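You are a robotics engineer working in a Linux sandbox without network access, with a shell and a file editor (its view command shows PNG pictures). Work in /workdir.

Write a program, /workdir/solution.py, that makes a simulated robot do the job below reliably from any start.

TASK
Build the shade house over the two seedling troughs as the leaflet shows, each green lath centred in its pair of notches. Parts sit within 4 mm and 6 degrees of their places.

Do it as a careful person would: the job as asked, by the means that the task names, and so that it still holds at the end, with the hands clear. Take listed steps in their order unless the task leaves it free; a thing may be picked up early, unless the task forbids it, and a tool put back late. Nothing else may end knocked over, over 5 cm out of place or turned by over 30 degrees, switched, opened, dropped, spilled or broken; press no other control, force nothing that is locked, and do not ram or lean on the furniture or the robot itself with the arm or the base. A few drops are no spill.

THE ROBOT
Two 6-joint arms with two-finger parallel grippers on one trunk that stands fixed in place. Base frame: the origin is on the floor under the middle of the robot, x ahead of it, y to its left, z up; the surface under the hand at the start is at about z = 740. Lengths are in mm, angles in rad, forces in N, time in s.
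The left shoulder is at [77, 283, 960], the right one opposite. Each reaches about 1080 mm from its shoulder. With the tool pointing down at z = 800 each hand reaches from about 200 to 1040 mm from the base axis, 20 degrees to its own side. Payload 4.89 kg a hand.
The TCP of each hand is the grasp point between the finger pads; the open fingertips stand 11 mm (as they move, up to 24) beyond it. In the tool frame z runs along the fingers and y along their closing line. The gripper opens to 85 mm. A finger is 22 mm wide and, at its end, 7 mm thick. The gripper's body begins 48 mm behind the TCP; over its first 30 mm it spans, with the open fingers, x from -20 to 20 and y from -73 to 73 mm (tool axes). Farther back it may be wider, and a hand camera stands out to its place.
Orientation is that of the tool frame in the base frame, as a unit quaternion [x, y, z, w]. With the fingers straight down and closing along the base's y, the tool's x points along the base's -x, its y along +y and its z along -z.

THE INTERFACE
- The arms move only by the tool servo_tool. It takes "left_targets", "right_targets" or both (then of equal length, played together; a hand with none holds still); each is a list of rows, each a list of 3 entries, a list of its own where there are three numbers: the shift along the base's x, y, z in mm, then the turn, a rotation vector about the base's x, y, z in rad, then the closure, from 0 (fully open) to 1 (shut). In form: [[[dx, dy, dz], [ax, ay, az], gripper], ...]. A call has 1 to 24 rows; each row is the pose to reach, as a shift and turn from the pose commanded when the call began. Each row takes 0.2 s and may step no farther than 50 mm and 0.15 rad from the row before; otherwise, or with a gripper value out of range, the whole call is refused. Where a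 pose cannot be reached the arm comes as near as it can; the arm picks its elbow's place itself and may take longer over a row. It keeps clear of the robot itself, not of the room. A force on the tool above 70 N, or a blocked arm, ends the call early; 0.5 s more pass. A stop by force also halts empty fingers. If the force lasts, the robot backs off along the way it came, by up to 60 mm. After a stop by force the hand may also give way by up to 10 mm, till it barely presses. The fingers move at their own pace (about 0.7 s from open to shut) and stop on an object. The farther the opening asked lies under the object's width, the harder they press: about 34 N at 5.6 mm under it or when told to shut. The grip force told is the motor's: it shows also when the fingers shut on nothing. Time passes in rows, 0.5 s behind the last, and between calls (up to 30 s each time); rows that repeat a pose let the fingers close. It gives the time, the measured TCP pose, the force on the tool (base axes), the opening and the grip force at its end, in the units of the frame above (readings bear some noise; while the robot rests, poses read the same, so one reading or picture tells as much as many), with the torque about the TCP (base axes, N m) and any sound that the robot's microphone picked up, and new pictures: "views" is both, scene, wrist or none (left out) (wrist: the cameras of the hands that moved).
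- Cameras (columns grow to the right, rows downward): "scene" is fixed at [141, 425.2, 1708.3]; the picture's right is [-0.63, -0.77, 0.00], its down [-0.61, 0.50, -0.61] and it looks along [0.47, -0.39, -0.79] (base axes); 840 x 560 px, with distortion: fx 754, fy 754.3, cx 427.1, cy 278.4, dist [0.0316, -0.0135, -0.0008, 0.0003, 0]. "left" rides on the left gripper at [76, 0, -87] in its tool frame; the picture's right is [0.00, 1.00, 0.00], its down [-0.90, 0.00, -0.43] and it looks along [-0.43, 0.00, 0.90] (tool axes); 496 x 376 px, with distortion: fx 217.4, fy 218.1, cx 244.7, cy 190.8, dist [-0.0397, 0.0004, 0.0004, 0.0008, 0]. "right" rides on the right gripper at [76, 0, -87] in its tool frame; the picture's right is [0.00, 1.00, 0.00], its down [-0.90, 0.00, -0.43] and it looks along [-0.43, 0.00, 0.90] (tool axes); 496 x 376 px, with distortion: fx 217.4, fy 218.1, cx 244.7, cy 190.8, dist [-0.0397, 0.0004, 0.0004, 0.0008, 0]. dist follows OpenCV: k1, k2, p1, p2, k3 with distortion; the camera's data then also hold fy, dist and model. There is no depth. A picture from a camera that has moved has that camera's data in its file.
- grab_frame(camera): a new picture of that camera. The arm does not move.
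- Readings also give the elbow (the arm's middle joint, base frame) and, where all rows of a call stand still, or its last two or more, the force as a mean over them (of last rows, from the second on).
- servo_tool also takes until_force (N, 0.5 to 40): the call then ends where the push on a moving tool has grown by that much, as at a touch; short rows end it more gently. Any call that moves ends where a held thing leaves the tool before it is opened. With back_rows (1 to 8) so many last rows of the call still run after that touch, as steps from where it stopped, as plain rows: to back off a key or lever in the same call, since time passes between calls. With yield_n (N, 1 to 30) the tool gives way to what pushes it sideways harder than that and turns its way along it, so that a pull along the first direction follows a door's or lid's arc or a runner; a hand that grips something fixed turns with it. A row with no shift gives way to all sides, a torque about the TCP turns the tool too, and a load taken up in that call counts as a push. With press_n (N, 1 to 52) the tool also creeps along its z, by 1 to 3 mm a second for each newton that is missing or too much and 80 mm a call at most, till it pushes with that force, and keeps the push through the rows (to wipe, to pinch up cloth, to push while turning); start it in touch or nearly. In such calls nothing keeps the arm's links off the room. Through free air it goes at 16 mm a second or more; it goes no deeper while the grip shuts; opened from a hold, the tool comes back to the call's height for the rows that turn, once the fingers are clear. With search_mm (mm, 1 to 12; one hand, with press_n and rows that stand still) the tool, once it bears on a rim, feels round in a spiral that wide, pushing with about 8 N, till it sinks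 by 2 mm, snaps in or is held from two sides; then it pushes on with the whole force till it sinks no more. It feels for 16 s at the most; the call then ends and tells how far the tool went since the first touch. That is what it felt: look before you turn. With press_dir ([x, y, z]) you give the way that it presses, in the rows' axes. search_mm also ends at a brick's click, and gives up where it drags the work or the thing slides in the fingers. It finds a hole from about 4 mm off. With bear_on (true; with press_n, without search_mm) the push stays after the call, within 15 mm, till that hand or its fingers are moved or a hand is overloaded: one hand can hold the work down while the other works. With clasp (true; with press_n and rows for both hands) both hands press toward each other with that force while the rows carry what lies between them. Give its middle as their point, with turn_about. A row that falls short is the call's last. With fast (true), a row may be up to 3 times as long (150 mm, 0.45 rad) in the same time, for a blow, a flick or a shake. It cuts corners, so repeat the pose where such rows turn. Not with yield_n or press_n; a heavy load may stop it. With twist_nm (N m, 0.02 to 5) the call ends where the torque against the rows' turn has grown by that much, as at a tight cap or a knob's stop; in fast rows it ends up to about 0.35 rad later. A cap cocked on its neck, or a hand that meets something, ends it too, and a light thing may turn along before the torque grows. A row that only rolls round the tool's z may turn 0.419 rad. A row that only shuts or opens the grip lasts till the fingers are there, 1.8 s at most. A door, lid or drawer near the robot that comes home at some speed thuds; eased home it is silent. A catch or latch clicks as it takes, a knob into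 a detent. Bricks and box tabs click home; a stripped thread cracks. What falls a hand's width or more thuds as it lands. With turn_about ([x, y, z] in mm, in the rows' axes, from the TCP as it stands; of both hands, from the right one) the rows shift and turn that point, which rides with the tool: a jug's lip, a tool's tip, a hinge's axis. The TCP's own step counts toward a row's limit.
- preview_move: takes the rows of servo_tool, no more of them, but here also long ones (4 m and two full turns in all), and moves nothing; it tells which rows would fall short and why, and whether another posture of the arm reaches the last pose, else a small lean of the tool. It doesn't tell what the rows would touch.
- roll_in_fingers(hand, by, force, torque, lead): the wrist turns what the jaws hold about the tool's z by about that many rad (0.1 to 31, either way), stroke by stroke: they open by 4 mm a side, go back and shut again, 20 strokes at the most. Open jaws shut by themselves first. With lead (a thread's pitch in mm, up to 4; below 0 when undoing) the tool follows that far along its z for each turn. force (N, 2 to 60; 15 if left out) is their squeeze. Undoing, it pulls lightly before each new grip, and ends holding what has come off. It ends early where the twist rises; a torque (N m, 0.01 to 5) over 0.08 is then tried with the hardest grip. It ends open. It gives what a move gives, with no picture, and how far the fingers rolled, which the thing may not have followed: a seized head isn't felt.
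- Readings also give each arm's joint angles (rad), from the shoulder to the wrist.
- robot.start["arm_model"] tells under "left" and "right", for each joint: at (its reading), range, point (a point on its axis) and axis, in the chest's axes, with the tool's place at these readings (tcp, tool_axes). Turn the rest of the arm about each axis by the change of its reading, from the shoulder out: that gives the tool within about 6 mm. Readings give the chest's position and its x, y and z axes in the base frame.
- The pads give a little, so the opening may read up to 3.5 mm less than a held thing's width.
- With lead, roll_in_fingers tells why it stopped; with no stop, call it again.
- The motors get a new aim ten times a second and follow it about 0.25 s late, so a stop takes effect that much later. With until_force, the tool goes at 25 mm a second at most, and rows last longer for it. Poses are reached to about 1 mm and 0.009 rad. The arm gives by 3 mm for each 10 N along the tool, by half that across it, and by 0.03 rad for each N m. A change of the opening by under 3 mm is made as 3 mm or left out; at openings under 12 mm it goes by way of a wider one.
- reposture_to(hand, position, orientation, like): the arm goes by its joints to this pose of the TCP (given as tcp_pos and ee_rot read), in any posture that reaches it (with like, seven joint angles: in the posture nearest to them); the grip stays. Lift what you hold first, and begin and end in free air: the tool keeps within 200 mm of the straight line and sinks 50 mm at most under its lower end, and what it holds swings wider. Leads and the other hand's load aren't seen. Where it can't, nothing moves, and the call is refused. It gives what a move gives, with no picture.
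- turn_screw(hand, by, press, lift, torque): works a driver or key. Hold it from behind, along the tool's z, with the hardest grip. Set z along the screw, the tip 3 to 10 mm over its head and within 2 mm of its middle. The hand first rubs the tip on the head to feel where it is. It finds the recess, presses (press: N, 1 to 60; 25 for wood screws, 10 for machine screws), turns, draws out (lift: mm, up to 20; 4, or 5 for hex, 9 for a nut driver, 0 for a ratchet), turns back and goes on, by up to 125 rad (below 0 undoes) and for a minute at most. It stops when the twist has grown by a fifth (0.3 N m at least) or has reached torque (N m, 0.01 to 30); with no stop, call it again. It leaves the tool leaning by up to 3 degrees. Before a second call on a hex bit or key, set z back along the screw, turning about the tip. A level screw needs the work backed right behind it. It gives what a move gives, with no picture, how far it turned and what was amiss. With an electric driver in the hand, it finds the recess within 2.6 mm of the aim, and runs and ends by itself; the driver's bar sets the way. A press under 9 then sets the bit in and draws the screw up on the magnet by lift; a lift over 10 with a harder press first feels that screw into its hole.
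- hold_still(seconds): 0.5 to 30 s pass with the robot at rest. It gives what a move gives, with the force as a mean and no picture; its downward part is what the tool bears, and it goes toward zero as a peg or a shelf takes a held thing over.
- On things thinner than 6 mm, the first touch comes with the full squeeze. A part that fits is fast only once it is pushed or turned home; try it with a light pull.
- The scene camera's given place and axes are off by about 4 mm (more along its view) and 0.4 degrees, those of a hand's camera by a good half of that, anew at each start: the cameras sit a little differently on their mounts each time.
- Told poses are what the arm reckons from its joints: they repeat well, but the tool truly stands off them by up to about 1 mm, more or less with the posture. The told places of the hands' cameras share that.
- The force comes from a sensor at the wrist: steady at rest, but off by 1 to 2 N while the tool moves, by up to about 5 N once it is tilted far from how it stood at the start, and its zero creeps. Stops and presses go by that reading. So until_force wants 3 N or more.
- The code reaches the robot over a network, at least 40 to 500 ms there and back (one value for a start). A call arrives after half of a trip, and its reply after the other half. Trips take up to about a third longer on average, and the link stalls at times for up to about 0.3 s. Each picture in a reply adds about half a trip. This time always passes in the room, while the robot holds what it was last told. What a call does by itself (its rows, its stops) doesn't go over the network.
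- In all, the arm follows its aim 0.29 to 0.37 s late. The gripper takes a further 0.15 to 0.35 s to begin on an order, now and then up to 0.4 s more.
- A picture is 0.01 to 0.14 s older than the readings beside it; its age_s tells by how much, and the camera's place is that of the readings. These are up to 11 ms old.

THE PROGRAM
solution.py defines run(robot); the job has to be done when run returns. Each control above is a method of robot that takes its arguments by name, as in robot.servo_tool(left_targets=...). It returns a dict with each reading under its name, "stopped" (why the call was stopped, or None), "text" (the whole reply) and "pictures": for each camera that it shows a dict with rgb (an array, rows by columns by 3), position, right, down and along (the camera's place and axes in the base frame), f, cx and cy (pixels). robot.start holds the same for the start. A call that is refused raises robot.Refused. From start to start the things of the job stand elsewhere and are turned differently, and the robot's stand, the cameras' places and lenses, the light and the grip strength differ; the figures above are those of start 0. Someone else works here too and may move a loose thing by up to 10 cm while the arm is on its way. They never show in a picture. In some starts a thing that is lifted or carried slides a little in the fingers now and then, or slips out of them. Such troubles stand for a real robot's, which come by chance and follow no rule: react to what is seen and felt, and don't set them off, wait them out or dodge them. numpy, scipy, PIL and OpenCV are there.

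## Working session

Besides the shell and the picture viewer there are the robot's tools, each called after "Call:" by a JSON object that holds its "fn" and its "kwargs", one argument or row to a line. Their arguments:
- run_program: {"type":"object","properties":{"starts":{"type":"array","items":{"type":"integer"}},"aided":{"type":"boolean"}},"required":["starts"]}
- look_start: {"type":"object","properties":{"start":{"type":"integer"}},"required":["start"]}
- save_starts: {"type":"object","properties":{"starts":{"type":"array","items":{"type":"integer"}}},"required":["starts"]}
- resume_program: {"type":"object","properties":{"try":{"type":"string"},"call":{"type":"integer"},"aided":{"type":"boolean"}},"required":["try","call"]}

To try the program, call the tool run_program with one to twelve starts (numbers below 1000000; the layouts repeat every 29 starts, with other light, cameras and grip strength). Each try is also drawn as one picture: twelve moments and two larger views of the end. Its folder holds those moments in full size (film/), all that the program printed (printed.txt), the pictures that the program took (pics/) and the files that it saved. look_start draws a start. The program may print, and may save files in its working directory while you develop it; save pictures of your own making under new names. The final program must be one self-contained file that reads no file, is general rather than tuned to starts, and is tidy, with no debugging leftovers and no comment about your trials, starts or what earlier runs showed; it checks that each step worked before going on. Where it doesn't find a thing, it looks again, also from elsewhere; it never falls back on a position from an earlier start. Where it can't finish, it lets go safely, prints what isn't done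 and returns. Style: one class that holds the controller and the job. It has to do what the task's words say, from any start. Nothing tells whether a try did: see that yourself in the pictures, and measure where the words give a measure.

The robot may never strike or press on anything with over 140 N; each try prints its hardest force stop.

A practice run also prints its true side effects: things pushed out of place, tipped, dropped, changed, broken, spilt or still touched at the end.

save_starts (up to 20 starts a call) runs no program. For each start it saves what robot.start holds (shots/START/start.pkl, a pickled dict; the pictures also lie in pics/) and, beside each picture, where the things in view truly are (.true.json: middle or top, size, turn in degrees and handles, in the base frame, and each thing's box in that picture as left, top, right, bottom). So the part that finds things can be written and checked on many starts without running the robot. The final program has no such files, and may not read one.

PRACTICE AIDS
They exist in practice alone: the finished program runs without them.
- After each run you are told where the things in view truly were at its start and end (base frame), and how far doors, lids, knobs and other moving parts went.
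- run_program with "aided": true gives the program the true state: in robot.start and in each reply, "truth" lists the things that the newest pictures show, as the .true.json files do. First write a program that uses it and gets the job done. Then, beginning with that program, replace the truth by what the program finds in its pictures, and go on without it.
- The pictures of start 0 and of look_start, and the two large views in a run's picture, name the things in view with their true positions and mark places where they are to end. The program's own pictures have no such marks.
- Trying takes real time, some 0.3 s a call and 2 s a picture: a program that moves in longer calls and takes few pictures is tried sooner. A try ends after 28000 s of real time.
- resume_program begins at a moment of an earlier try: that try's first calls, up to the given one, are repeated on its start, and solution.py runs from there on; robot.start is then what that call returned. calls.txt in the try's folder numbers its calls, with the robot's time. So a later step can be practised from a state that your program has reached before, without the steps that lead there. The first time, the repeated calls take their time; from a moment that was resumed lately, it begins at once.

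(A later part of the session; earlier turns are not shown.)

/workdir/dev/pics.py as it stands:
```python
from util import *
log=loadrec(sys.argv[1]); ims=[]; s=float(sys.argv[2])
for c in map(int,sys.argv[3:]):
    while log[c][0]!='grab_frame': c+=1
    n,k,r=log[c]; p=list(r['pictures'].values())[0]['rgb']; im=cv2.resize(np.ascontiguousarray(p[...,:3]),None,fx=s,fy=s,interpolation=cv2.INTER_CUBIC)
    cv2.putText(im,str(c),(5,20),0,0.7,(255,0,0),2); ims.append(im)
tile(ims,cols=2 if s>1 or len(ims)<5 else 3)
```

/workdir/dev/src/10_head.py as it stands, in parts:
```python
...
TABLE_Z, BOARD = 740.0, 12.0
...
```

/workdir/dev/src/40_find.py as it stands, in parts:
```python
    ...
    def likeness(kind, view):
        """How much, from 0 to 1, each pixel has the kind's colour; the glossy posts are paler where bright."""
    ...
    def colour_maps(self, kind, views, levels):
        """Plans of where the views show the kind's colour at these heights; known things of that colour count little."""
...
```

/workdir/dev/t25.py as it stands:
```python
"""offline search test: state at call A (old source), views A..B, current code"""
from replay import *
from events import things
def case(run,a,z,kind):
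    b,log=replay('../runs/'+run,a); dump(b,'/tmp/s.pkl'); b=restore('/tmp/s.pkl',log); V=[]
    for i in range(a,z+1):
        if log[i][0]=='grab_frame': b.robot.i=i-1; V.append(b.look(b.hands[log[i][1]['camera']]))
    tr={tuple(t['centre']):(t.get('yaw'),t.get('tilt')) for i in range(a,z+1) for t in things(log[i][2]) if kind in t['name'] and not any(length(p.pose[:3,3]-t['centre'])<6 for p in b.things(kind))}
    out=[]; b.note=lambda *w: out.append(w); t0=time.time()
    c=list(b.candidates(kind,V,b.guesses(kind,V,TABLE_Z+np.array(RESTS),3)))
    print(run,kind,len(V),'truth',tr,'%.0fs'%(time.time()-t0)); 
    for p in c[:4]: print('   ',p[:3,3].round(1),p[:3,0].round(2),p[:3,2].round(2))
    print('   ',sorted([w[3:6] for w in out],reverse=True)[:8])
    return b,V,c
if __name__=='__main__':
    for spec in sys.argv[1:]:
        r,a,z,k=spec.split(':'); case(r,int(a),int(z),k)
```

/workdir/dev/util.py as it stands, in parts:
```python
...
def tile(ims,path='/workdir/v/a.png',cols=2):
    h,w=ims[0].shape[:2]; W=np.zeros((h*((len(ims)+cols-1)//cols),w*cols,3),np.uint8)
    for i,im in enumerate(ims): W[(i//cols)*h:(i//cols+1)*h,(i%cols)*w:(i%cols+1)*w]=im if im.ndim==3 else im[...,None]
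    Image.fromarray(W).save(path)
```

Call:
{"fn": "run_program", "kwargs": {
  "starts": [142,146,149,152,155,160,163,167],
  "aided": true
}}

```text
start 142: the program ran to its end; ended at 1046 s after 550 calls; force stops 0; side effects: none; picture: runs/015_start142/film.png
truly, at the start (base frame, mm): seedling trough middle [600.0, 298.0, 772.0], turned -90.0 degrees; seedling trough middle [680.0, 342.0, 772.0], turned -79.0 degrees; round post middle [775.0, 388.0, 825.0], turned -90.0 degrees; round post middle [775.0, 328.0, 825.0], turned -90.0 degrees; round post middle [775.0, 268.0, 825.0], turned -90.0 degrees; round post middle [775.0, 208.0, 825.0], turned -90.0 degrees; notched beam middle [599.0, -2.0, 761.0], turned -90.0 degrees; notched beam middle [530.0, 274.0, 761.0], turned 92.0 degrees; green lath middle [695.0, -182.0, 757.0], turned -90.0 degrees; green lath middle [695.0, -226.0, 757.0], turned -90.0 degrees; green lath middle [695.0, -270.0, 757.0], turned -90.0 degrees; green lath middle [695.0, -314.0, 757.0], turned -90.0 degrees; green lath middle [695.0, -358.0, 757.0], turned -90.0 degrees; green lath middle [663.0, -428.0, 757.0], turned -87.0 degrees; black potting board middle [675.0, -2.0, 755.0], turned -90.0 degrees; shade house floor middle [730.0, -2.0, 762.0], turned -90.0 degrees
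truly, at the end (base frame, mm): seedling trough middle [692.0, -2.0, 786.0], turned 90.0 degrees; seedling trough middle [768.0, -2.0, 786.0], turned -90.0 degrees; round post middle [660.0, 120.0, 827.0], turned -120.0 degrees; round post middle [800.0, 120.0, 827.0], turned -105.0 degrees; round post middle [800.0, -124.0, 827.0], turned -113.0 degrees; round post middle [660.0, -124.0, 827.0], turned -120.0 degrees; notched beam middle [800.0, -3.0, 891.0], turned -90.0 degrees; notched beam middle [660.0, -3.0, 891.0], turned 90.0 degrees; green lath middle [731.0, 53.0, 899.0], turned 90.0 degrees; green lath middle [730.0, -21.0, 899.0], turned -90.0 degrees; green lath middle [732.0, 90.0, 899.0], turned -90.0 degrees; green lath middle [732.0, 16.0, 899.0], turned -90.0 degrees; green lath middle [730.0, -58.0, 899.0], turned -90.0 degrees; green lath middle [730.0, -95.0, 899.0], turned -90.0 degrees
['[423] PRINT Setback: the fingers did not close on a lath', '[551] PRINT The shade house is built.']

start 146: the program ran to its end; ended at 1508 s after 693 calls; force stops 1, the hardest at 70 N; side effects: none; picture: runs/015_start146/film.png
truly, at the start (base frame, mm): seedling trough middle [558.0, 310.0, 772.0], turned -96.0 degrees; seedling trough middle [644.0, 256.0, 772.0], turned 73.0 degrees; round post middle [725.0, 338.0, 825.0], turned -90.0 degrees; round post middle [725.0, 278.0, 825.0], turned -90.0 degrees; round post middle [725.0, 218.0, 825.0], turned -90.0 degrees; round post middle [725.0, 158.0, 825.0], turned -90.0 degrees; notched beam middle [549.0, -52.0, 761.0], turned -90.0 degrees; notched beam middle [496.0, -52.0, 761.0], turned -90.0 degrees; green lath middle [645.0, -232.0, 757.0], turned -90.0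 degrees; green lath middle [511.0, -372.0, 757.0], turned -175.0 degrees; green lath middle [645.0, -320.0, 757.0], turned -90.0 degrees; green lath middle [645.0, -364.0, 757.0], turned -90.0 degrees; green lath middle [645.0, -408.0, 757.0], turned -90.0 degrees; green lath middle [645.0, -452.0, 757.0], turned -90.0 degrees; black potting board middle [625.0, -52.0, 755.0], turned -90.0 degrees; shade house floor middle [680.0, -52.0, 762.0], turned -90.0 degrees
truly, at the end (base frame, mm): seedling trough middle [642.0, -52.0, 786.0], turned 90.0 degrees; seedling trough middle [718.0, -52.0, 786.0], turned -90.0 degrees; round post middle [610.0, -174.0, 827.0], turned -121.0 degrees; round post middle [750.0, 70.0, 827.0], turned -105.0 degrees; round post middle [610.0, 70.0, 827.0], turned -105.0 degrees; round post middle [750.0, -174.0, 827.0], turned -4.0 degrees; notched beam middle [610.0, -52.0, 891.0], turned -90.0 degrees; notched beam middle [750.0, -52.0, 891.0], turned -90.0 degrees; green lath middle [680.0, -144.0, 899.0], turned -90.0 degrees; green lath middle [680.0, -107.0, 899.0], turned -90.0 degrees; green lath middle [680.0, 40.0, 899.0], turned -90.0 degrees; green lath middle [680.0, 3.0, 899.0], turned -90.0 degrees; green lath middle [681.0, -33.0, 899.0], turned -90.0 degrees; green lath middle [680.0, -70.0, 899.0], turned -90.0 degrees
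['[604] PRINT Setback: a lath slipped out of the fingers', '[694] PRINT The shade house is built.']

start 149: the program ran to its end; ended at 2012 s after 1159 calls; force stops 0; side effects: none; picture: runs/015_start149/film.png
truly, at the start (base frame, mm): seedling trough middle [393.0, 325.0, 772.0], turned 60.0 degrees; seedling trough middle [710.0, 365.0, 768.0], turned 116.0 degrees; round post middle [625.0, 438.0, 825.0], turned -90.0 degrees; round post middle [625.0, 378.0, 825.0], turned -90.0 degrees; round post middle [625.0, 318.0, 825.0], turned -90.0 degrees; round post middle [625.0, 258.0, 825.0], turned -90.0 degrees; notched beam middle [449.0, 48.0, 761.0], turned -90.0 degrees; notched beam middle [396.0, 48.0, 761.0], turned -90.0 degrees; green lath middle [545.0, -132.0, 757.0], turned -90.0 degrees; green lath middle [545.0, -176.0, 757.0], turned -90.0 degrees; green lath middle [545.0, -220.0, 757.0], turned -90.0 degrees; green lath middle [545.0, -264.0, 757.0], turned -90.0 degrees; green lath middle [545.0, -308.0, 757.0], turned -90.0 degrees; green lath middle [545.0, -352.0, 757.0], turned -90.0 degrees; shade house floor middle [580.0, 48.0, 762.0], turned -90.0 degrees; black potting board middle [525.0, 48.0, 755.0], turned -90.0 degrees
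truly, at the end (base frame, mm): seedling trough middle [618.0, 48.0, 786.0], turned -90.0 degrees; seedling trough middle [542.0, 48.0, 786.0], turned -90.0 degrees; round post middle [510.0, -74.0, 827.0], turned -138.0 degrees; round post middle [510.0, 170.0, 827.0], turned -120.0 degrees; round post middle [650.0, 170.0, 827.0], turned -105.0 degrees; round post middle [650.0, -74.0, 827.0], turned -111.0 degrees; notched beam middle [510.0, 48.0, 891.0], turned -90.0 degrees; notched beam middle [650.0, 48.0, 891.0], turned -90.0 degrees; green lath middle [580.0, -44.0, 899.0], turned -90.0 degrees; green lath middle [580.0, 140.0, 899.0], turned -90.0 degrees; green lath middle [580.0, -7.0, 899.0], turned -90.0 degrees; green lath middle [579.0, 67.0, 899.0], turned -91.0 degrees; green lath middle [580.0, 103.0, 899.0], turned -90.0 degrees; green lath middle [580.0, 30.0, 899.0], turned -90.0 degrees
['[937] PRINT Setback: a post slipped out of the fingers', '[1160] PRINT The shade house is built.']

start 152: the program ran to its end; ended at 1852 s after 859 calls; force stops 0; side effects: none; picture: runs/015_start152/film.png
truly, at the start (base frame, mm): seedling trough middle [542.0, 397.0, 772.0], turned -100.0 degrees; seedling trough middle [691.0, 316.0, 772.0], turned -102.0 degrees; round post middle [775.0, 438.0, 825.0], turned -90.0 degrees; round post middle [775.0, 378.0, 825.0], turned -90.0 degrees; round post middle [775.0, 318.0, 825.0], turned -90.0 degrees; round post middle [775.0, 258.0, 825.0], turned -90.0 degrees; notched beam middle [599.0, 48.0, 761.0], turned -90.0 degrees; notched beam middle [529.0, 134.0, 761.0], turned 79.0 degrees; green lath middle [695.0, -132.0, 757.0], turned -90.0 degrees; green lath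 middle [695.0, -176.0, 757.0], turned -90.0 degrees; green lath middle [695.0, -220.0, 757.0], turned -90.0 degrees; green lath middle [695.0, -264.0, 757.0], turned -90.0 degrees; green lath middle [695.0, -308.0, 757.0], turned -90.0 degrees; green lath middle [695.0, -352.0, 757.0], turned -90.0 degrees; black potting board middle [675.0, 48.0, 755.0], turned -90.0 degrees; shade house floor middle [730.0, 48.0, 762.0], turned -90.0 degrees
truly, at the end (base frame, mm): seedling trough middle [768.0, 48.0, 786.0], turned 90.0 degrees; seedling trough middle [692.0, 48.0, 786.0], turned 90.0 degrees; round post middle [800.0, -74.0, 827.0], turned -103.0 degrees; round post middle [800.0, 170.0, 827.0], turned -105.0 degrees; round post middle [900.0, -61.0, 749.0], turned 15.0 degrees; round post middle [1291.0, 284.0, 746.0], turned -180.0 degrees; notched beam middle [599.0, 48.0, 761.0], turned -90.0 degrees; notched beam middle [529.0, 134.0, 761.0], turned 79.0 degrees; green lath middle [695.0, -132.0, 757.0], turned -90.0 degrees; green lath middle [695.0, -176.0, 757.0], turned -90.0 degrees; green lath middle [695.0, -220.0, 757.0], turned -90.0 degrees; green lath middle [695.0, -264.0, 757.0], turned -90.0 degrees; green lath middle [695.0, -308.0, 757.0], turned -90.0 degrees; green lath middle [695.0, -352.0, 757.0], turned -90.0 degrees
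['[859] PRINT Too many attempts have failed.', '[860] PRINT Not done: 2 x post, 2 x beam, 6 x lath']

start 155: the program ran to its end; ended at 903 s after 530 calls; force stops 0; side effects: none; picture: runs/015_start155/film.png
truly, at the start (base frame, mm): seedling trough middle [523.0, 397.0, 772.0], turned -46.0 degrees; seedling trough middle [635.0, 348.0, 772.0], turned -90.0 degrees; round post middle [725.0, 438.0, 825.0], turned -90.0 degrees; round post middle [725.0, 378.0, 825.0], turned -90.0 degrees; round post middle [725.0, 318.0, 825.0], turned -90.0 degrees; round post middle [725.0, 258.0, 825.0], turned -90.0 degrees; notched beam middle [549.0, 48.0, 761.0], turned -90.0 degrees; notched beam middle [496.0, 48.0, 761.0], turned -90.0 degrees; green lath middle [589.0, -127.0, 757.0], turned 88.0 degrees; green lath middle [645.0, -176.0, 757.0], turned -90.0 degrees; green lath middle [645.0, -220.0, 757.0], turned -90.0 degrees; green lath middle [645.0, -264.0, 757.0], turned -90.0 degrees; green lath middle [645.0, -308.0, 757.0], turned -90.0 degrees; green lath middle [645.0, -352.0, 757.0], turned -90.0 degrees; shade house floor middle [680.0, 48.0, 762.0], turned -90.0 degrees; black potting board middle [625.0, 48.0, 755.0], turned -90.0 degrees
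truly, at the end (base frame, mm): seedling trough middle [718.0, 48.0, 786.0], turned -90.0 degrees; seedling trough middle [642.0, 48.0, 786.0], turned 90.0 degrees; round post middle [750.0, -74.0, 827.0], turned -79.0 degrees; round post middle [610.0, 170.0, 827.0], turned -120.0 degrees; round post middle [610.0, -74.0, 827.0], turned -120.0 degrees; round post middle [750.0, 170.0, 827.0], turned -80.0 degrees; notched beam middle [610.0, 48.0, 891.0], turned -90.0 degrees; notched beam middle [751.0, 48.0, 891.0], turned -90.0 degrees; green lath middle [680.0, 140.0, 899.0], turned 90.0 degrees; green lath middle [680.0, 103.0, 899.0], turned -90.0 degrees; green lath middle [680.0, -8.0, 899.0], turned -90.0 degrees; green lath middle [678.0, 29.0, 899.0], turned 90.0 degrees; green lath middle [679.0, 66.0, 899.0], turned -90.0 degrees; green lath middle [680.0, -44.0, 899.0], turned -90.0 degrees
['[410] PRINT Setback: a lath slipped out of the fingers', '[531] PRINT The shade house is built.']

start 160: the program ran to its end; ended at 841 s after 474 calls; force stops 0; side effects: none; picture: runs/015_start160/film.png
truly, at the start (base frame, mm): seedling trough middle [575.0, 221.0, 772.0], turned 56.0 degrees; seedling trough middle [717.0, 224.0, 772.0], turned 81.0 degrees; round post middle [775.0, 338.0, 825.0], turned -90.0 degrees; round post middle [775.0, 278.0, 825.0], turned -90.0 degrees; round post middle [775.0, 218.0, 825.0], turned -90.0 degrees; round post middle [775.0, 158.0, 825.0], turned -90.0 degrees; notched beam middle [599.0, -52.0, 761.0], turned -90.0 degrees; notched beam middle [546.0, -52.0, 761.0], turned -90.0 degrees; green lath middle [612.0, -223.0, 757.0], turned -88.0 degrees; green lath middle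 [695.0, -276.0, 757.0], turned -90.0 degrees; green lath middle [695.0, -320.0, 757.0], turned -90.0 degrees; green lath middle [695.0, -364.0, 757.0], turned -90.0 degrees; green lath middle [695.0, -408.0, 757.0], turned -90.0 degrees; green lath middle [692.0, -480.0, 757.0], turned -107.0 degrees; black potting board middle [675.0, -52.0, 755.0], turned -90.0 degrees; shade house floor middle [730.0, -52.0, 762.0], turned -90.0 degrees
truly, at the end (base frame, mm): seedling trough middle [768.0, -52.0, 786.0], turned -90.0 degrees; seedling trough middle [692.0, -52.0, 786.0], turned -90.0 degrees; round post middle [660.0, -174.0, 827.0], turned 93.0 degrees; round post middle [800.0, 70.0, 827.0], turned -105.0 degrees; round post middle [660.0, 70.0, 827.0], turned -105.0 degrees; round post middle [800.0, -174.0, 827.0], turned -120.0 degrees; notched beam middle [660.0, -52.0, 891.0], turned -90.0 degrees; notched beam middle [800.0, -51.0, 891.0], turned -90.0 degrees; green lath middle [730.0, -71.0, 899.0], turned -90.0 degrees; green lath middle [730.0, 3.0, 899.0], turned -90.0 degrees; green lath middle [730.0, -34.0, 899.0], turned -90.0 degrees; green lath middle [730.0, -107.0, 899.0], turned -89.0 degrees; green lath middle [730.0, -144.0, 899.0], turned -90.0 degrees; green lath middle [730.0, 40.0, 899.0], turned -90.0 degrees
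['[368] PRINT Setback: a lath slipped out of the fingers', '[475] PRINT The shade house is built.']

start 163: the program ran to its end; ended at 768 s after 370 calls; force stops 0; side effects: none; picture: runs/015_start163/film.png
truly, at the start (base frame, mm): seedling trough middle [516.0, 366.0, 772.0], turned 16.0 degrees; seedling trough middle [584.0, 215.0, 772.0], turned -73.0 degrees; round post middle [675.0, 338.0, 825.0], turned -90.0 degrees; round post middle [675.0, 278.0, 825.0], turned -90.0 degrees; round post middle [675.0, 218.0, 825.0], turned -90.0 degrees; round post middle [675.0, 158.0, 825.0], turned -90.0 degrees; notched beam middle [499.0, -52.0, 761.0], turned -90.0 degrees; notched beam middle [436.0, -139.0, 761.0], turned -78.0 degrees; green lath middle [595.0, -232.0, 757.0], turned -90.0 degrees; green lath middle [595.0, -276.0, 757.0], turned -90.0 degrees; green lath middle [595.0, -320.0, 757.0], turned -90.0 degrees; green lath middle [595.0, -364.0, 757.0], turned -90.0 degrees; green lath middle [595.0, -408.0, 757.0], turned -90.0 degrees; green lath middle [595.0, -452.0, 757.0], turned -90.0 degrees; shade house floor middle [630.0, -52.0, 762.0], turned -90.0 degrees; black potting board middle [575.0, -52.0, 755.0], turned -90.0 degrees
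truly, at the end (base frame, mm): seedling trough middle [668.0, -52.0, 786.0], turned -90.0 degrees; seedling trough middle [592.0, -52.0, 786.0], turned -90.0 degrees; round post middle [453.0, 57.0, 761.0], turned 0.0 degrees; round post middle [698.0, 56.0, 781.0], turned -168.0 degrees; round post middle [675.0, 218.0, 825.0], turned -90.0 degrees; round post middle [700.0, -174.0, 827.0], turned -90.0 degrees; notched beam middle [499.0, -52.0, 761.0], turned -90.0 degrees; notched beam middle [436.0, -139.0, 761.0], turned -78.0 degrees; green lath middle [595.0, -232.0, 757.0], turned -90.0 degrees; green lath middle [595.0, -276.0, 757.0], turned -90.0 degrees; green lath middle [595.0, -320.0, 757.0], turned -90.0 degrees; green lath middle [595.0, -364.0, 757.0], turned -90.0 degrees; green lath middle [595.0, -408.0, 757.0], turned -90.0 degrees; green lath middle [595.0, -452.0, 757.0], turned -90.0 degrees
['[360] PRINT Stopping: row 1 steps farther than a row can; nothing moved', '[370] PRINT Not done: 3 x post, 2 x beam, 6 x lath']

start 167: the program ran to its end; ended at 832 s after 469 calls; force stops 0; side effects: none; picture: runs/015_start167/film.png
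truly, at the start (base frame, mm): seedling trough middle [498.0, 271.0, 772.0], turned 95.0 degrees; seedling trough middle [593.0, 231.0, 772.0], turned 66.0 degrees; round post middle [675.0, 338.0, 825.0], turned -90.0 degrees; round post middle [675.0, 278.0, 825.0], turned -90.0 degrees; round post middle [675.0, 218.0, 825.0], turned -90.0 degrees; round post middle [675.0, 158.0, 825.0], turned -90.0 degrees; notched beam middle [499.0, -52.0, 761.0], turned -90.0 degrees; notched beam middle [446.0, -52.0, 761.0], turned -90.0 degrees; green lath middle [536.0, -229.0, 757.0], turned -83.0 degrees; green lath middle [595.0, -276.0, 757.0], turned -90.0 degrees; green lath middle [595.0, -320.0, 757.0], turned -90.0 degrees; green lath middle [595.0, -364.0, 757.0], turned -90.0 degrees; green lath middle [595.0, -408.0, 757.0], turned -90.0 degrees; green lath middle [604.0, -481.0, 757.0], turned 108.0 degrees; shade house floor middle [630.0, -52.0, 762.0], turned -90.0 degrees; black potting board middle [575.0, -52.0, 755.0], turned -90.0 degrees
truly, at the end (base frame, mm): seedling trough middle [592.0, -52.0, 786.0], turned 90.0 degrees; seedling trough middle [668.0, -52.0, 786.0], turned -90.0 degrees; round post middle [560.0, -174.0, 827.0], turned -118.0 degrees; round post middle [700.0, -174.0, 827.0], turned -145.0 degrees; round post middle [560.0, 70.0, 827.0], turned -105.0 degrees; round post middle [700.0, 70.0, 827.0], turned -90.0 degrees; notched beam middle [559.0, -52.0, 891.0], turned -90.0 degrees; notched beam middle [699.0, -52.0, 891.0], turned -90.0 degrees; green lath middle [630.0, 40.0, 899.0], turned -90.0 degrees; green lath middle [629.0, 3.0, 899.0], turned -90.0 degrees; green lath middle [629.0, -34.0, 899.0], turned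 90.0 degrees; green lath middle [630.0, -70.0, 899.0], turned -90.0 degrees; green lath middle [629.0, -107.0, 899.0], turned -90.0 degrees; green lath middle [630.0, -144.0, 899.0], turned 90.0 degrees
['[398] PRINT Setback: a lath slipped out of the fingers', '[470] PRINT The shade house is built.']
```

```bash
cd /workdir; python dev/story.py runs/015_start142 runs/015_start146 runs/015_start155 runs/015_start160 runs/015_start163 runs/015_start167 | cut -c1-260
```

```text
== runs/015_start142 
[96]TpoL2.9@775,268,824 DROP SLIP Fpo@662,180,760
[154]TpoL0.0@774,328,824 p0.6 m3.3/2.5 Fpo@799,119,825
[218]TpoL0.0@774,387,824 f11.9 p0.82 Fpo@660,119,825
[297]TlaR1.2@694,-270,757 p0.98 <316 something has been moved> Fla@694,-183,757
[385]TlaR0.2@694,-227,756 DROP SLIP Fla@715,-100,903r0.98
[419]TlaR1.4@714,-100,905 <423 the fingers did not close on a lath> Fla@715,-98,902r0.00
[452]TlaR6.8@715,-98,902 Fla@544,-4,757
[525]TlaR0.4@662,-428,759 p0.94 m2.1/0.6 <551 The shade house is built.>
== runs/015_start146 
[78]TtrL0.5@558,310,766 DROP SLIP Ftr@581,201,768r0.00
[112]TtrL6.5@582,200,767 <116 the fingers did not close on a trough> Ftr@580,202,769r0.06
[144]TtrL6.4@581,202,769 <148 the fingers did not close on a trough> Ftr@581,202,769r0.06
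[176]TtrL6.5@581,202,768 <178 stopped in row 1 (left hand): the force on > <180 the fingers did not close on a trough> Ftr@581,202,769r0.00
[208]TtrL7.0@582,202,767 <212 the fingers did not close on a trough> Ftr@582,201,768r0.00
[241]TtrL7.0@582,200,767 <245 the fingers did not close on a trough> Ftr@583,198,769r0.06
[274]TtrL7.0@583,198,768 <278 the fingers did not close on a trough> Ftr@584,198,769r0.06
[308]TtrL7.0@584,198,769 Ftr@544,160,765
[361]TpoR1.6@726,158,825 DROP SLIP Fpo@731,75,788^0.44
[436]TpoL0.6@725,338,825 DROP SLIP Fpo@725,338,824
[599]TlaR0.2@645,-452,757 DROP SLIP Fla@645,-452,757
[668]TlaR1.0@645,-232,756 p0.94 <694 The shade house is built.>
== runs/015_start155 
[97]TpoL0.9@725,438,826 DROP SLIP Fpo@726,438,826
[151]TpoL0.0@725,258,825 DROP SLIP Fpo@591,225,762
[226]TpoL0.0@726,378,825 f11.9 p0.88
[282]TlaL0.8@589,-127,757 DROP SLIP Fla@588,-129,758
[353]TlaR0.7@645,-308,757 DROP SLIP Fla@645,-308,756
[404]TlaR0.3@645,-264,757 DROP SLIP Fla@650,-157,756
[443]TlaR1.6@650,-157,756 f-2.2 p1.0 m2.7/0.3 Fla@678,30,898 m2.2/0.1
[504]TlaR0.4@645,-352,757 f4.4 p0.92 m2.2/0.1 <531 The shade house is built.>
== runs/015_start160 
[140]TpoL1.1@777,338,824 DROP SLIP Fpo@672,238,761
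[176]TpoR15.4@671,239,761 g0.72(-3,4,5d) g0.68(0,3,-3d) f10.5 f10.6 f12.2 f12.2 g0.76(-2,3,4d) g0.68(1,3,-3d) g0.58(1,0,0d) f9.4 f9.5 g0.69(0,-5,0d) f9.9 p0.79
[248]TpoL0.3@775,218,826 p0.78 m4.1/5.7 Fpo@660,70,827
[363]TlaR0.2@695,-320,757 DROP SLIP Fla@694,-319,757
[448]TlaR0.4@695,-408,757 p1.0 <475 The shade house is built.>
== runs/015_start163 
[96]TpoL1.2@675,278,824 DROP SLIP
[198]TpoL0.3@675,339,824 f8.3 f8.3 g0.82(-1,-23,2d) f31.0 f30.9 f30.8 f30.8 f30.5 f30.5 f30.5 f30.5 f30.3 f30.3 f30.9 f30.8 g0.6(-1,23,-1d) g0.85(1,-23,1d) f31.3 f31.3 <274 a post did not go into its place> Fpo@584,144,760
[309]TpoL13.7@584,144,760 <314 the seat of a post is out of the arm's reac> Fpo@457,22,760
[348]TpoL16.2@456,22,760 <360 Stopping: row 1 steps farther than a row ca> <370 Not done: 3 x post, 2 x beam, 6 x lath>
== runs/015_start167 
[77]TtrL0.5@499,271,767 DROP SLIP Ftr@554,156,778^-0.14
[169]TpoL0.6@675,338,826 DROP SLIP Fpo@675,339,826
[278]TlaR0.6@536,-229,757 g1.0(-0,4,3d) p0.92
[314]TlaR0.2@595,-320,756 DROP SLIP Fla@604,-256,756
[372]TlaR0.2@595,-364,757 g1.0(-0,3,2d) p0.97
[393]TlaR0.2@595,-408,757 DROP SLIP Fla@595,-408,756
[443]TlaR0.4@604,-481,757 f5.1 p0.97 <470 The shade house is built.>
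```

```bash
cd /workdir && python dev/story.py runs/015_start149 runs/015_start152 | cut -c1-220
```

```text
== runs/015_start149 
[57]TtrL0.5@392,324,766 DROP SLIP Ftr@535,203,782^-0.19r0.98
[109]TtrL0.4@709,365,762 DROP SLIP Ftr@537,107,787^0.06r-0.92
[143]TtrL9.1@537,110,787 SLIP Ftr@534,109,788r0.00
[174]TtrL6.6@534,109,787 Ftr@470,229,769r0.00
[211]TtrL6.5@470,229,767 Ftr@443,229,769r0.04
[246]TtrL6.3@443,229,768 Ftr@496,266,769r0.00
[281]TtrL6.5@496,266,767 <285 the fingers did not close on a trough> Ftr@496,265,769r0.00
[313]TtrL6.5@497,266,768 Ftr@495,227,769r0.00
[348]TtrL6.5@496,227,768 Ftr@443,265,769r0.00
[383]TtrL6.5@443,265,768 <387 the fingers did not close on a trough> Ftr@443,266,769r0.05
[415]TtrL6.4@443,265,769 <419 the fingers did not close on a trough> Ftr@444,267,769r0.00
[447]TtrL6.7@444,268,768 Ftr@575,294,768r0.15
[485]TtrL6.3@574,295,769 SLIP Ftr@508,291,769r0.00
[518]TtrL6.5@508,291,767 <522 the fingers did not close on a trough> Ftr@507,290,770r0.06
[550]TtrL6.3@508,290,769 <554 the fingers did not close on a trough> Ftr@508,291,769r0.06
[582]TtrL6.3@508,291,769 Ftr@470,290,770r0.00
[617]TtrL6.5@470,290,768 <621 the fingers did not close on a trough> Ftr@470,290,770r0.00
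[649]TtrL6.6@471,290,768 Ftr@442,289,770r0.00
[684]TtrL6.5@442,289,768 <688 the fingers did not close on a trough> Ftr@442,290,769r0.06
[716]TtrL6.4@442,290,769 <720 the fingers did not close on a trough> Ftr@442,291,770r0.06
[748]TtrL6.8@442,291,770 <752 the fingers did not close on a trough> Ftr@443,291,769r0.04
[780]TtrL6.9@443,291,769 Ftr@443,224,766
[816]TtrL1.1@443,224,766 SLIP Ftr@446,215,766
[888]TpoL0.0@624,317,825 p0.83 m4.2/4.1 Fpo@649,170,826
[932]TpoL0.2@622,437,826 DROP SLIP Fpo@624,437,825
[1133]TlaR1.0@545,-132,756 p1.0 <1160 The shade house is built.>
== runs/015_start152 
<59 something has been moved> Ftr@542,397,767
[87]TtrL0.4@542,397,767 DROP SLIP Ftr@544,392,767
[162]TpoL1.3@775,318,825 DROP SLIP Fpo@898,-61,750
[196]TpoL1.5@775,258,826 DROP SLIP
[295]TpoL0.0@774,378,826 p0.82 <310 there is no way to take a post> Fpo@899,-61,750 <402 there is no way to take a post> Fpo@900,-62,749 <426 there is no way to take a post> Fpo@900,-62,749 <450 there is no way to take a
```

```bash
cd /workdir/dev && cat tr.py calls.py; python calls.py ../runs/015_start146 110 116 | cut -c1-200; python calls.py ../runs/015_start146 175 181 | cut -c1-260;  python calls.py ../runs/015_start146 308 316 | cut -c1-200; python pics.py ../runs/015_start146 1.3 100 110 175 307
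```

```text
from events import *
log=pickle.load(open(sys.argv[1]+'/rec.pkl','rb')); a,z=int(sys.argv[2]),int(sys.argv[3]); key=sys.argv[4]
for i,(n,k,r) in enumerate(log):
    if n=='servo_tool': last=r
    if a<=i<=z and n=='grab_frame':
        h=k['camera']; T=tool_of(last,h)
        print(i,h,T[:3,3].round(1),T[:3,2].round(2),[(t['centre'],t.get('yaw'),t.get('tilt')) for t in things(r) if key in t['name']])
from util import *
log=loadrec(sys.argv[1]); a=int(sys.argv[2]) if len(sys.argv)>2 else 0; z=int(sys.argv[3]) if len(sys.argv)>3 else 9999
for i,(n,k,r) in enumerate(log):
    if not a<=i<=z: continue
    if n=='grab_frame': print(i,'PIC',k['camera']); continue
    if n=='start': print(r['left_tcp_pos'],r['right_tcp_pos']); continue
    h='left' if 'left_targets' in k else 'right'; rows=k[h+'_targets']
    R=Rotation.from_quat(r[h+'_ee_rot']).as_matrix()
    print(i,r['time'],h[0],len(rows),np.round(rows[-1][0],1),'->',r[h+'_tcp_pos'],'z',R[:,2].round(2),'x',R[:2,0].round(1),'gap',r[h+'_finger_gap'],'F',r[h+'_wrist_force'],k.get('until_force',''),(r['stopped'] or '')[:int(sys.argv[4]) if len(sys.argv)>4 else 60])
110 266.7 l 1 [0. 0. 0.] -> [578.3, 210.9, 818.0] z [ 0.06 -0.2  -0.98] x [-1.  -0.3] gap 40.7 F [0.0, 0.3, -0.6]  
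111 PIC left
112 269.5 l 4 [  1.1  -4.8 -14.5] -> [580.1, 206.4, 804.0] z [ 0.06 -0.15 -0.99] x [-0.9 -0.3] gap 41.2 F [0.4, 1.4, 1.3] 6.0 
113 271.8 l 3 [0. 0. 0.] -> [579.7, 206.2, 811.7] z [ 0.07 -0.16 -0.99] x [-0.9 -0.3] gap 15.2 F [-1.8, 2.4, 18.9]  
114 275.3 l 3 [0. 0. 0.] -> [579.9, 205.8, 817.4] z [ 0.07 -0.16 -0.98] x [-0.9 -0.3] gap 41.6 F [-0.2, 0.8, 1.7]  
115 276.8 l 2 [-3.9 10.3 50. ] -> [575.0, 216.7, 853.9] z [ 0.06 -0.14 -0.99] x [-0.9 -0.3] gap 41.6 F [0.5, 0.9, -0.9]  
116 278.9 l 5 [111.5 -16.4 166.1] -> [687.1, 200.3, 1019.8] z [-0.  0. -1.] x [-1.  0.] gap 41.6 F [0.4, -0.1, -0.4]  
175 PIC left
176 406.4 l 4 [  0.8  -2.1 -14.9] -> [561.0, 200.3, 804.5] z [ 0.04 -0.14 -0.99] x [-1.  -0.3] gap 41.2 F [0.0, 1.1, 0.6] 6.0 
177 408.8 l 3 [0. 0. 0.] -> [561.1, 201.7, 819.1] z [ 0.05 -0.14 -0.99] x [-0.9 -0.3] gap 0.0 F [-0.4, 1.3, 0.3]  stopped in row 1 (left hand): the force on the tool passed i
178 411.2 l 3 [0. 0. 0.] -> [560.8, 201.9, 817.8] z [ 0.05 -0.14 -0.99] x [-0.9 -0.3] gap 41.6 F [0.2, 0.4, -0.5]  
179 412.7 l 2 [-2.8  8.3 51.4] -> [558.0, 209.8, 869.4] z [ 0.04 -0.14 -0.99] x [-1.  -0.3] gap 41.6 F [0.6, 0.2, -0.9]  
180 414.8 l 5 [127.5  -8.1 150.6] -> [686.0, 201.1, 1019.8] z [-0.01  0.   -1.  ] x [-1. -0.] gap 41.6 F [0.4, 0.3, -0.1]  
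181 416.0 l 1 [0. 0. 0.] -> [685.6, 201.3, 1019.8] z [-0.  0. -1.] x [-1. -0.] gap 41.6 F [0.2, 0.2, -0.1]  
308 695.6 l 4 [ -0.    1.6 -15.2] -> [585.4, 196.4, 805.3] z [-0.03  0.06 -1.  ] x [-0.9 -0.3] gap 41.2 F [0.5, -0.1, 0.2] 6.0 
309 697.8 l 3 [0. 0. 0.] -> [585.2, 196.2, 805.5] z [-0.03  0.06 -1.  ] x [-0.9 -0.3] gap 29.9 F [0.3, -0.1, 0.4]  
310 699.5 l 3 [ 0.  0. 30.] -> [584.5, 196.3, 836.0] z [-0.03  0.06 -1.  ] x [-0.9 -0.3] gap 29.9 F [0.3, -0.2, -1.6]  
311 702.6 l 10 [-39.7 -47.   -6.6] -> [545.3, 148.6, 828.9] z [-0.    0.73 -0.68] x [-1.  0.] gap 29.9 F [1.2, -1.7, -0.3]  
312 706.8 l 16 [ -0.5   0.7 -37.5] -> [545.0, 149.9, 797.9] z [-0.    0.73 -0.68] x [-1.  0.] gap 29.9 F [1.5, -2.5, 0.8] 4.0 stopped in row 16 (left hand): the force on the tool changed
313 709.3 l 3 [0. 0. 0.] -> [545.0, 149.9, 797.7] z [ 0.    0.73 -0.69] x [-1.  0.] gap 35.2 F [1.0, -2.4, 0.9]  
314 711.3 l 5 [  0.1 -47.3  44.6] -> [544.7, 102.9, 842.2] z [ 0.    0.73 -0.69] x [-1.  0.] gap 35.2 F [1.6, -1.9, 0.9]  
315 714.0 l 8 [104.6  73.4 177.8] -> [649.1, 176.0, 1020.4] z [-0.    0.01 -1.  ] x [-1.  0.] gap 35.2 F [0.4, 0.1, -0.2]  
316 715.3 l 1 [0. 0. 0.] -> [649.0, 175.9, 1020.2] z [ 0.    0.01 -1.  ] x [-1.  0.] gap 35.2 F [0.3, 0.0, -0.2]  
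```

View /workdir/v/a.png

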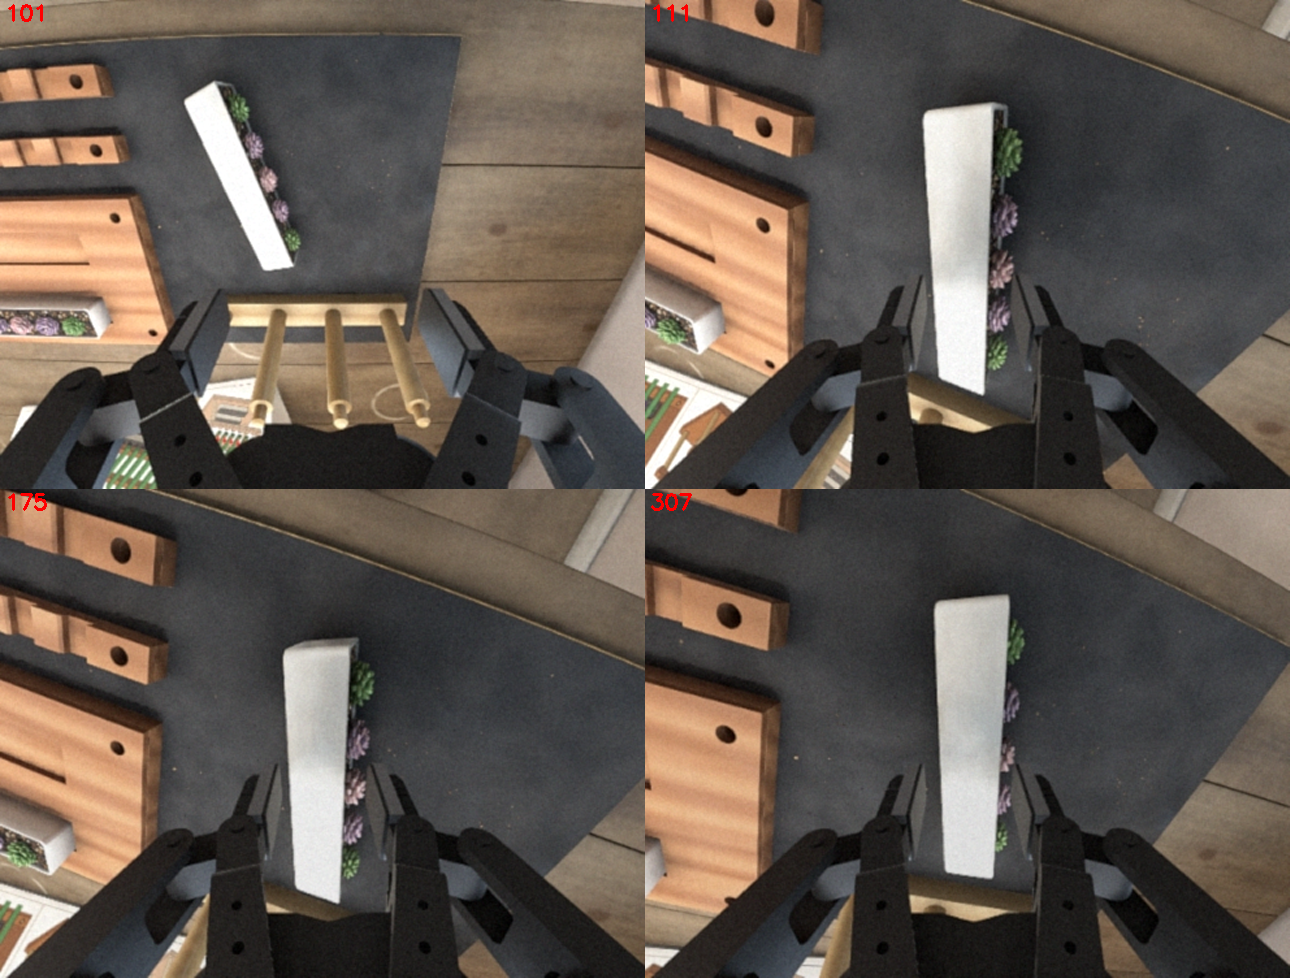

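```bash
cd /workdir/dev && python events.py ../runs/015_start163 | cut -c1-170 | head -30; awk -F'[][]' '$2>100 && $2<195' ../runs/015_start163/notes.txt | grep -v True | grep -E " 0\.[5-9][0-9]? [0-9]+ | 1\.0 [0-9]+ |PRINT|found" | cut -c1-100 | head -20; python calls.py ../runs/015_start163 355 362 | cut -c1-200; python pics.py ../runs/015_start163 1.3 103 109 205 226
```

```text
== ../runs/015_start163
102 ['heard: thud']
106 NEW round post [701.0, 55.0, 781.0] -168.0 90
213 INHAND round post [-0.2 -0.4 43.7  0. ] [-0.1  0.1 20.7  2. ]
239 NEW round post [704.0, 56.0, 781.0] -169.0 90
282 NEW round post [584.0, 144.0, 761.0] -90.0 90
282 NEW round post [698.0, 56.0, 781.0] -168.0 90
313 INHAND round post None [-0.2  0.  23.4 90. ]
322 NEW round post [456.0, 21.0, 761.0] 0.0 90
352 INHAND round post None [-0.5  0.2 25.  90. ]
[101]   grip 0.82 32 [ 0.   0.4 -0.2] [ 0.2  0.  -0. ]
[104] PRINT Setback: a post slipped out of the fingers
[117]   judge post False 0.86 6 1.0 [676.8 309.  748.6]
[117]   judge post False 0.54 33 0.87 [677.1 280.8 765.1]
[117]   judge post False 0.67 38 0.85 [681.6 298.7 767.6]
[117]   judge post False 0.91 63 1.0 [674.9 338.  824.3]
[117]   judge post False 0.91 66 1.0 [675.2 218.9 823.4]
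[117]   judge post False 0.84 51 1.0 [674.7 158.4 824. ]
[135]   judge post False 0.71 22 0.93 [673.1 219.4 761. ]
[135]   judge post False 0.62 70 0.91 [681.5 289.3 767.4]
[135]   judge post False 0.81 77 1.0 [674.8 338.1 824.4]
[135]   judge post False 0.86 52 1.0 [675.3 218.9 823.4]
[135]   judge post False 0.82 47 1.0 [674.8 158.5 823.6]
[173]   judge post False 0.81 42 1.0 [675.2 338.5 822.9]
[173]   judge post False 0.88 53 1.0 [674.9 218.4 823.7]
[173]   judge post False 0.85 61 1.0 [674.8 158.5 823.7]
[182]   grip 0.86 31 [0.3 0.3 0.3] [0.3 0.1 0. ]
[187]   grip 0.85 31 [0. 0. 0.] [0.  0.1 0. ]
[193]   put 0.87 34 [ 699.1 -173.4  825.7]
355 724.8 l 24 [ 9.9 46.5 23. ] -> [488.7, 96.4, 1211.8] z [ 0.54 -0.83 -0.14] x [-0.5 -0.2] gap 17.7 F [-0.1, -0.3, 2.4]  
356 730.7 l 24 [ 9.4 46.8 23.6] -> [498.2, 142.8, 1236.2] z [ 0.65 -0.59  0.48] x [0.7 0.7] gap 17.7 F [-0.8, -0.1, 2.6]  
357 731.9 l 9 [ 3.6 17.8  7.8] -> [498.3, 142.8, 1236.2] z [ 0.65 -0.59  0.48] x [0.7 0.7] gap 17.7 F [-0.8, -0.3, 2.5]  
358 733.2 l 14 [66.6 -5.1 41.2] -> [503.0, 141.9, 1240.8] z [ 0.64 -0.6   0.49] x [0.7 0.7] gap 17.7 F [-0.7, 0.1, 2.9]  
359 736.0 l 24 [85.2  3.6 73.1] -> [532.9, 142.1, 1266.2] z [ 0.52 -0.69  0.5 ] x [0.6 0.7] gap 17.7 F [0.1, 1.1, 2.3]  
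360 737.6 l 1 [-4.3 -5.9 43.8] -> [528.4, 136.3, 1310.3] z [ 0.52 -0.68  0.52] x [0.6 0.7] gap 17.7 F [-0.1, 0.0, 1.8]  
361 739.0 l 2 [-19.7 -56.2 -18.2] -> [508.2, 79.7, 1291.6] z [ 0.53 -0.63  0.57] x [0.6 0.8] gap 17.7 F [0.0, 0.9, 2.6]  
362 744.8 l 24 [-24.   -2.  -61.9] -> [484.1, 78.0, 1230.3] z [ 0.52 -0.86 -0.03] x [-0.1 -0. ] gap 17.7 F [-0.4, -0.1, 2.8]  
```

View /workdir/v/a.png

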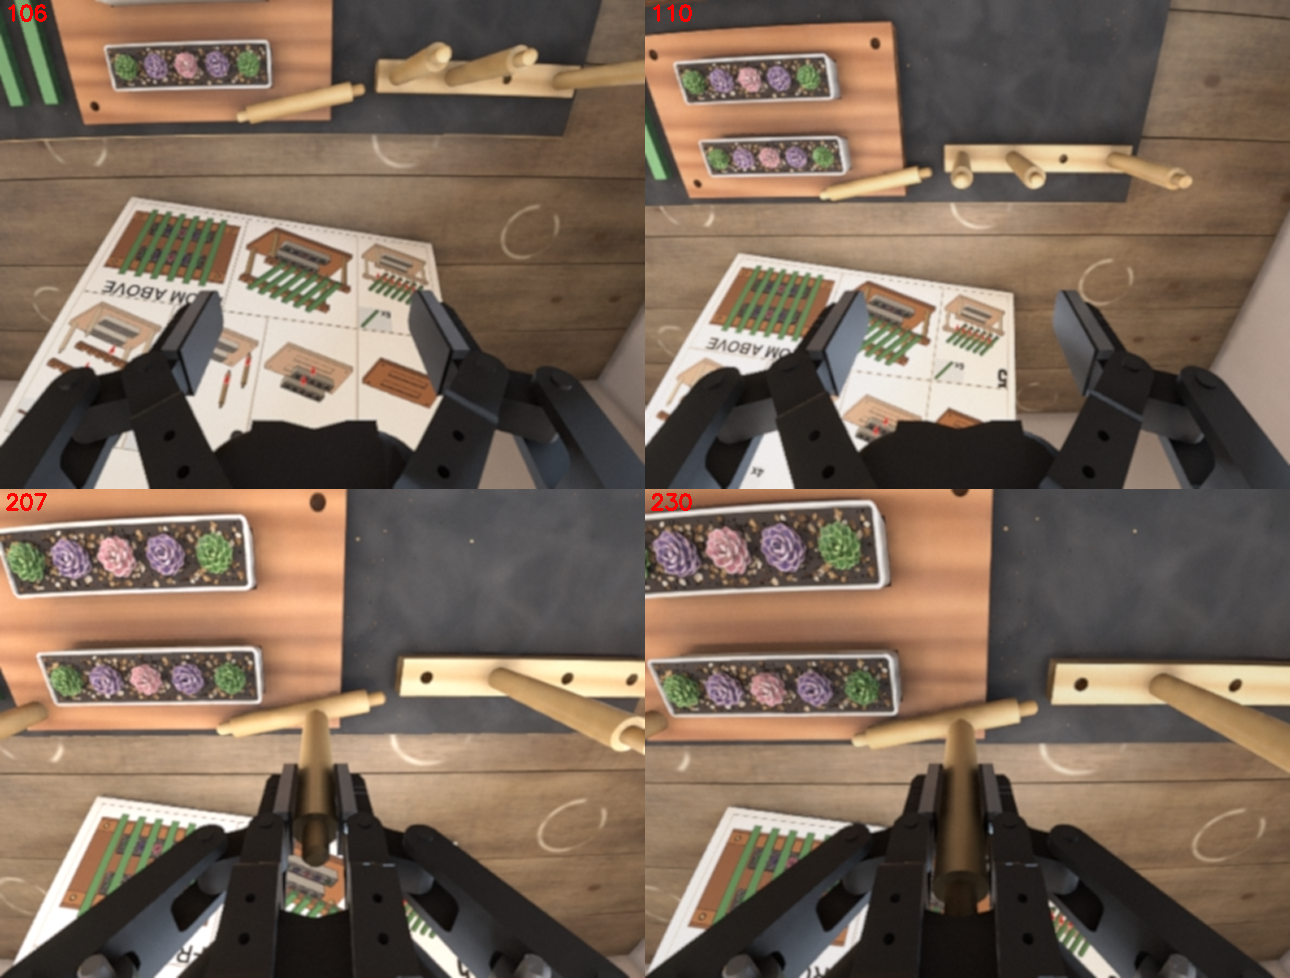

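```bash
cd /workdir/dev && python calls.py ../runs/015_start163 346 357 | cut -c1-150; python calls.py ../runs/015_start163 309 318 | cut -c1-150; cat > t26.py <<'EOF'
from t25 import *
b,V,c=case('015_start163',105,117,'post')
v=V[0]
P=list(b.colour_maps('post',V,[TABLE_Z+30+18]))[0]
ims=[np.clip(v.image,0,255).astype(np.uint8),(b.likeness('post',v)*255).astype(np.uint8),(b.likeness('floor',v)*255).astype(np.uint8),cv2.resize((P.T[::-1,::-1]*255).astype(np.uint8),(496,256))]
ims[3]=np.vstack([ims[3],np.zeros((120,496),np.uint8)])
tile(ims)
EOF
python t26.py | cut -c1-200
```

```text
346 705.0 l 1 [0. 0. 0.] -> [457.0, 40.9, 792.3] z [ 0.   -0.77 -0.64] x [ 0.  -0.6] gap 24.1 F [-0.3, -0.6, 2.2]  
347 PIC left
348 707.8 l 4 [ -0.9  -1.  -15.1] -> [455.9, 39.9, 777.5] z [ 0.   -0.77 -0.64] x [ 0.  -0.6] gap 24.1 F [0.4, 0.0, 2.8] 6.0 
349 709.8 l 3 [0. 0. 0.] -> [455.9, 39.9, 777.4] z [ 0.   -0.77 -0.64] x [ 0.  -0.6] gap 17.7 F [0.3, 0.1, 3.4]  
350 711.3 l 3 [ 0.  0. 30.] -> [456.1, 39.9, 807.5] z [ 0.01 -0.77 -0.64] x [ 0.  -0.6] gap 17.7 F [-0.2, -0.1, 1.3]  
351 712.5 l 1 [0. 0. 0.] -> [456.1, 39.9, 807.4] z [ 0.   -0.77 -0.64] x [ 0.  -0.6] gap 17.7 F [0.1, -0.1, 1.4]  
352 PIC left
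353 717.6 l 8 [  0.   0. 315.] -> [455.6, 40.2, 1123.1] z [ 0.01 -0.77 -0.64] x [ 0.  -0.6] gap 17.7 F [-0.1, -0.4, 1.6]  
354 719.1 l 3 [22.7 10.2 66.4] -> [478.2, 50.3, 1189.4] z [ 0.02 -0.83 -0.55] x [-0.2 -0.6] gap 17.7 F [0.0, -0.2, 2.4]  
355 724.8 l 24 [ 9.9 46.5 23. ] -> [488.7, 96.4, 1211.8] z [ 0.54 -0.83 -0.14] x [-0.5 -0.2] gap 17.7 F [-0.1, -0.3, 2.4]  
356 730.7 l 24 [ 9.4 46.8 23.6] -> [498.2, 142.8, 1236.2] z [ 0.65 -0.59  0.48] x [0.7 0.7] gap 17.7 F [-0.8, -0.1, 2.6]  
357 731.9 l 9 [ 3.6 17.8  7.8] -> [498.3, 142.8, 1236.2] z [ 0.65 -0.59  0.48] x [0.7 0.7] gap 17.7 F [-0.8, -0.3, 2.5]  
309 602.8 l 4 [  0.1   0.1 -16.3] -> [599.1, 144.1, 779.6] z [-0.64 -0.   -0.76] x [-0.8  0. ] gap 29.2 F [0.4, 0.8, 1.8] 6.0 
310 604.8 l 3 [0. 0. 0.] -> [599.3, 144.2, 778.7] z [-0.64 -0.   -0.77] x [-0.8 -0. ] gap 18.0 F [0.6, 1.4, 1.5]  
311 606.3 l 3 [ 0.  0. 30.] -> [598.9, 144.1, 808.7] z [-0.64 -0.   -0.76] x [-0.8 -0. ] gap 18.0 F [1.7, 0.0, 1.0]  
312 607.5 l 1 [0. 0. 0.] -> [598.9, 144.1, 809.0] z [-0.64 -0.   -0.77] x [-0.8 -0. ] gap 18.0 F [1.5, -0.1, 0.9]  
313 PIC left
314 610.6 l 1 [ 0.  0. 30.] -> [598.4, 144.3, 839.0] z [-0.64 -0.   -0.76] x [-0.8 -0. ] gap 18.0 F [1.6, -0.2, 0.7]  
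315 616.4 l 24 [-145.3 -108.3  -17.9] -> [453.6, 35.8, 821.0] z [-0.   -0.64 -0.77] x [ 0.  -0.8] gap 18.0 F [0.1, 0.2, 2.0]  
316 617.5 l 1 [ -0.5   0.2 -14.9] -> [453.2, 36.8, 806.1] z [ 0.01 -0.64 -0.76] x [-0.  -0.8] gap 18.0 F [0.5, -0.3, 2.8]  
317 620.2 l 17 [  0.    0.  -66.1] -> [453.8, 36.8, 778.7] z [ 0.01 -0.64 -0.76] x [-0.  -0.8] gap 18.0 F [-0.3, -1.0, 2.4] 4.0 stopped in row 9 (left
318 622.0 l 3 [0. 0. 0.] -> [452.6, 36.6, 778.6] z [ 0.01 -0.64 -0.76] x [-0.  -0.8] gap 23.5 F [-0.4, -0.4, 2.0]  
015_start163 post 4 truth {(701.0, 55.0, 781.0): (-168.0, 90)} 20s
    [(np.float64(0.92), 80, 1.0), (np.float64(0.92), 65, 1.0), (np.float64(0.9), 65, 1.0), (np.float64(0.89), 55, 1.0), (np.float64(0.86), 6, 1.0), (np.float64(0.84), 51, 1.0), (np.float64(0.83), 50, 
```

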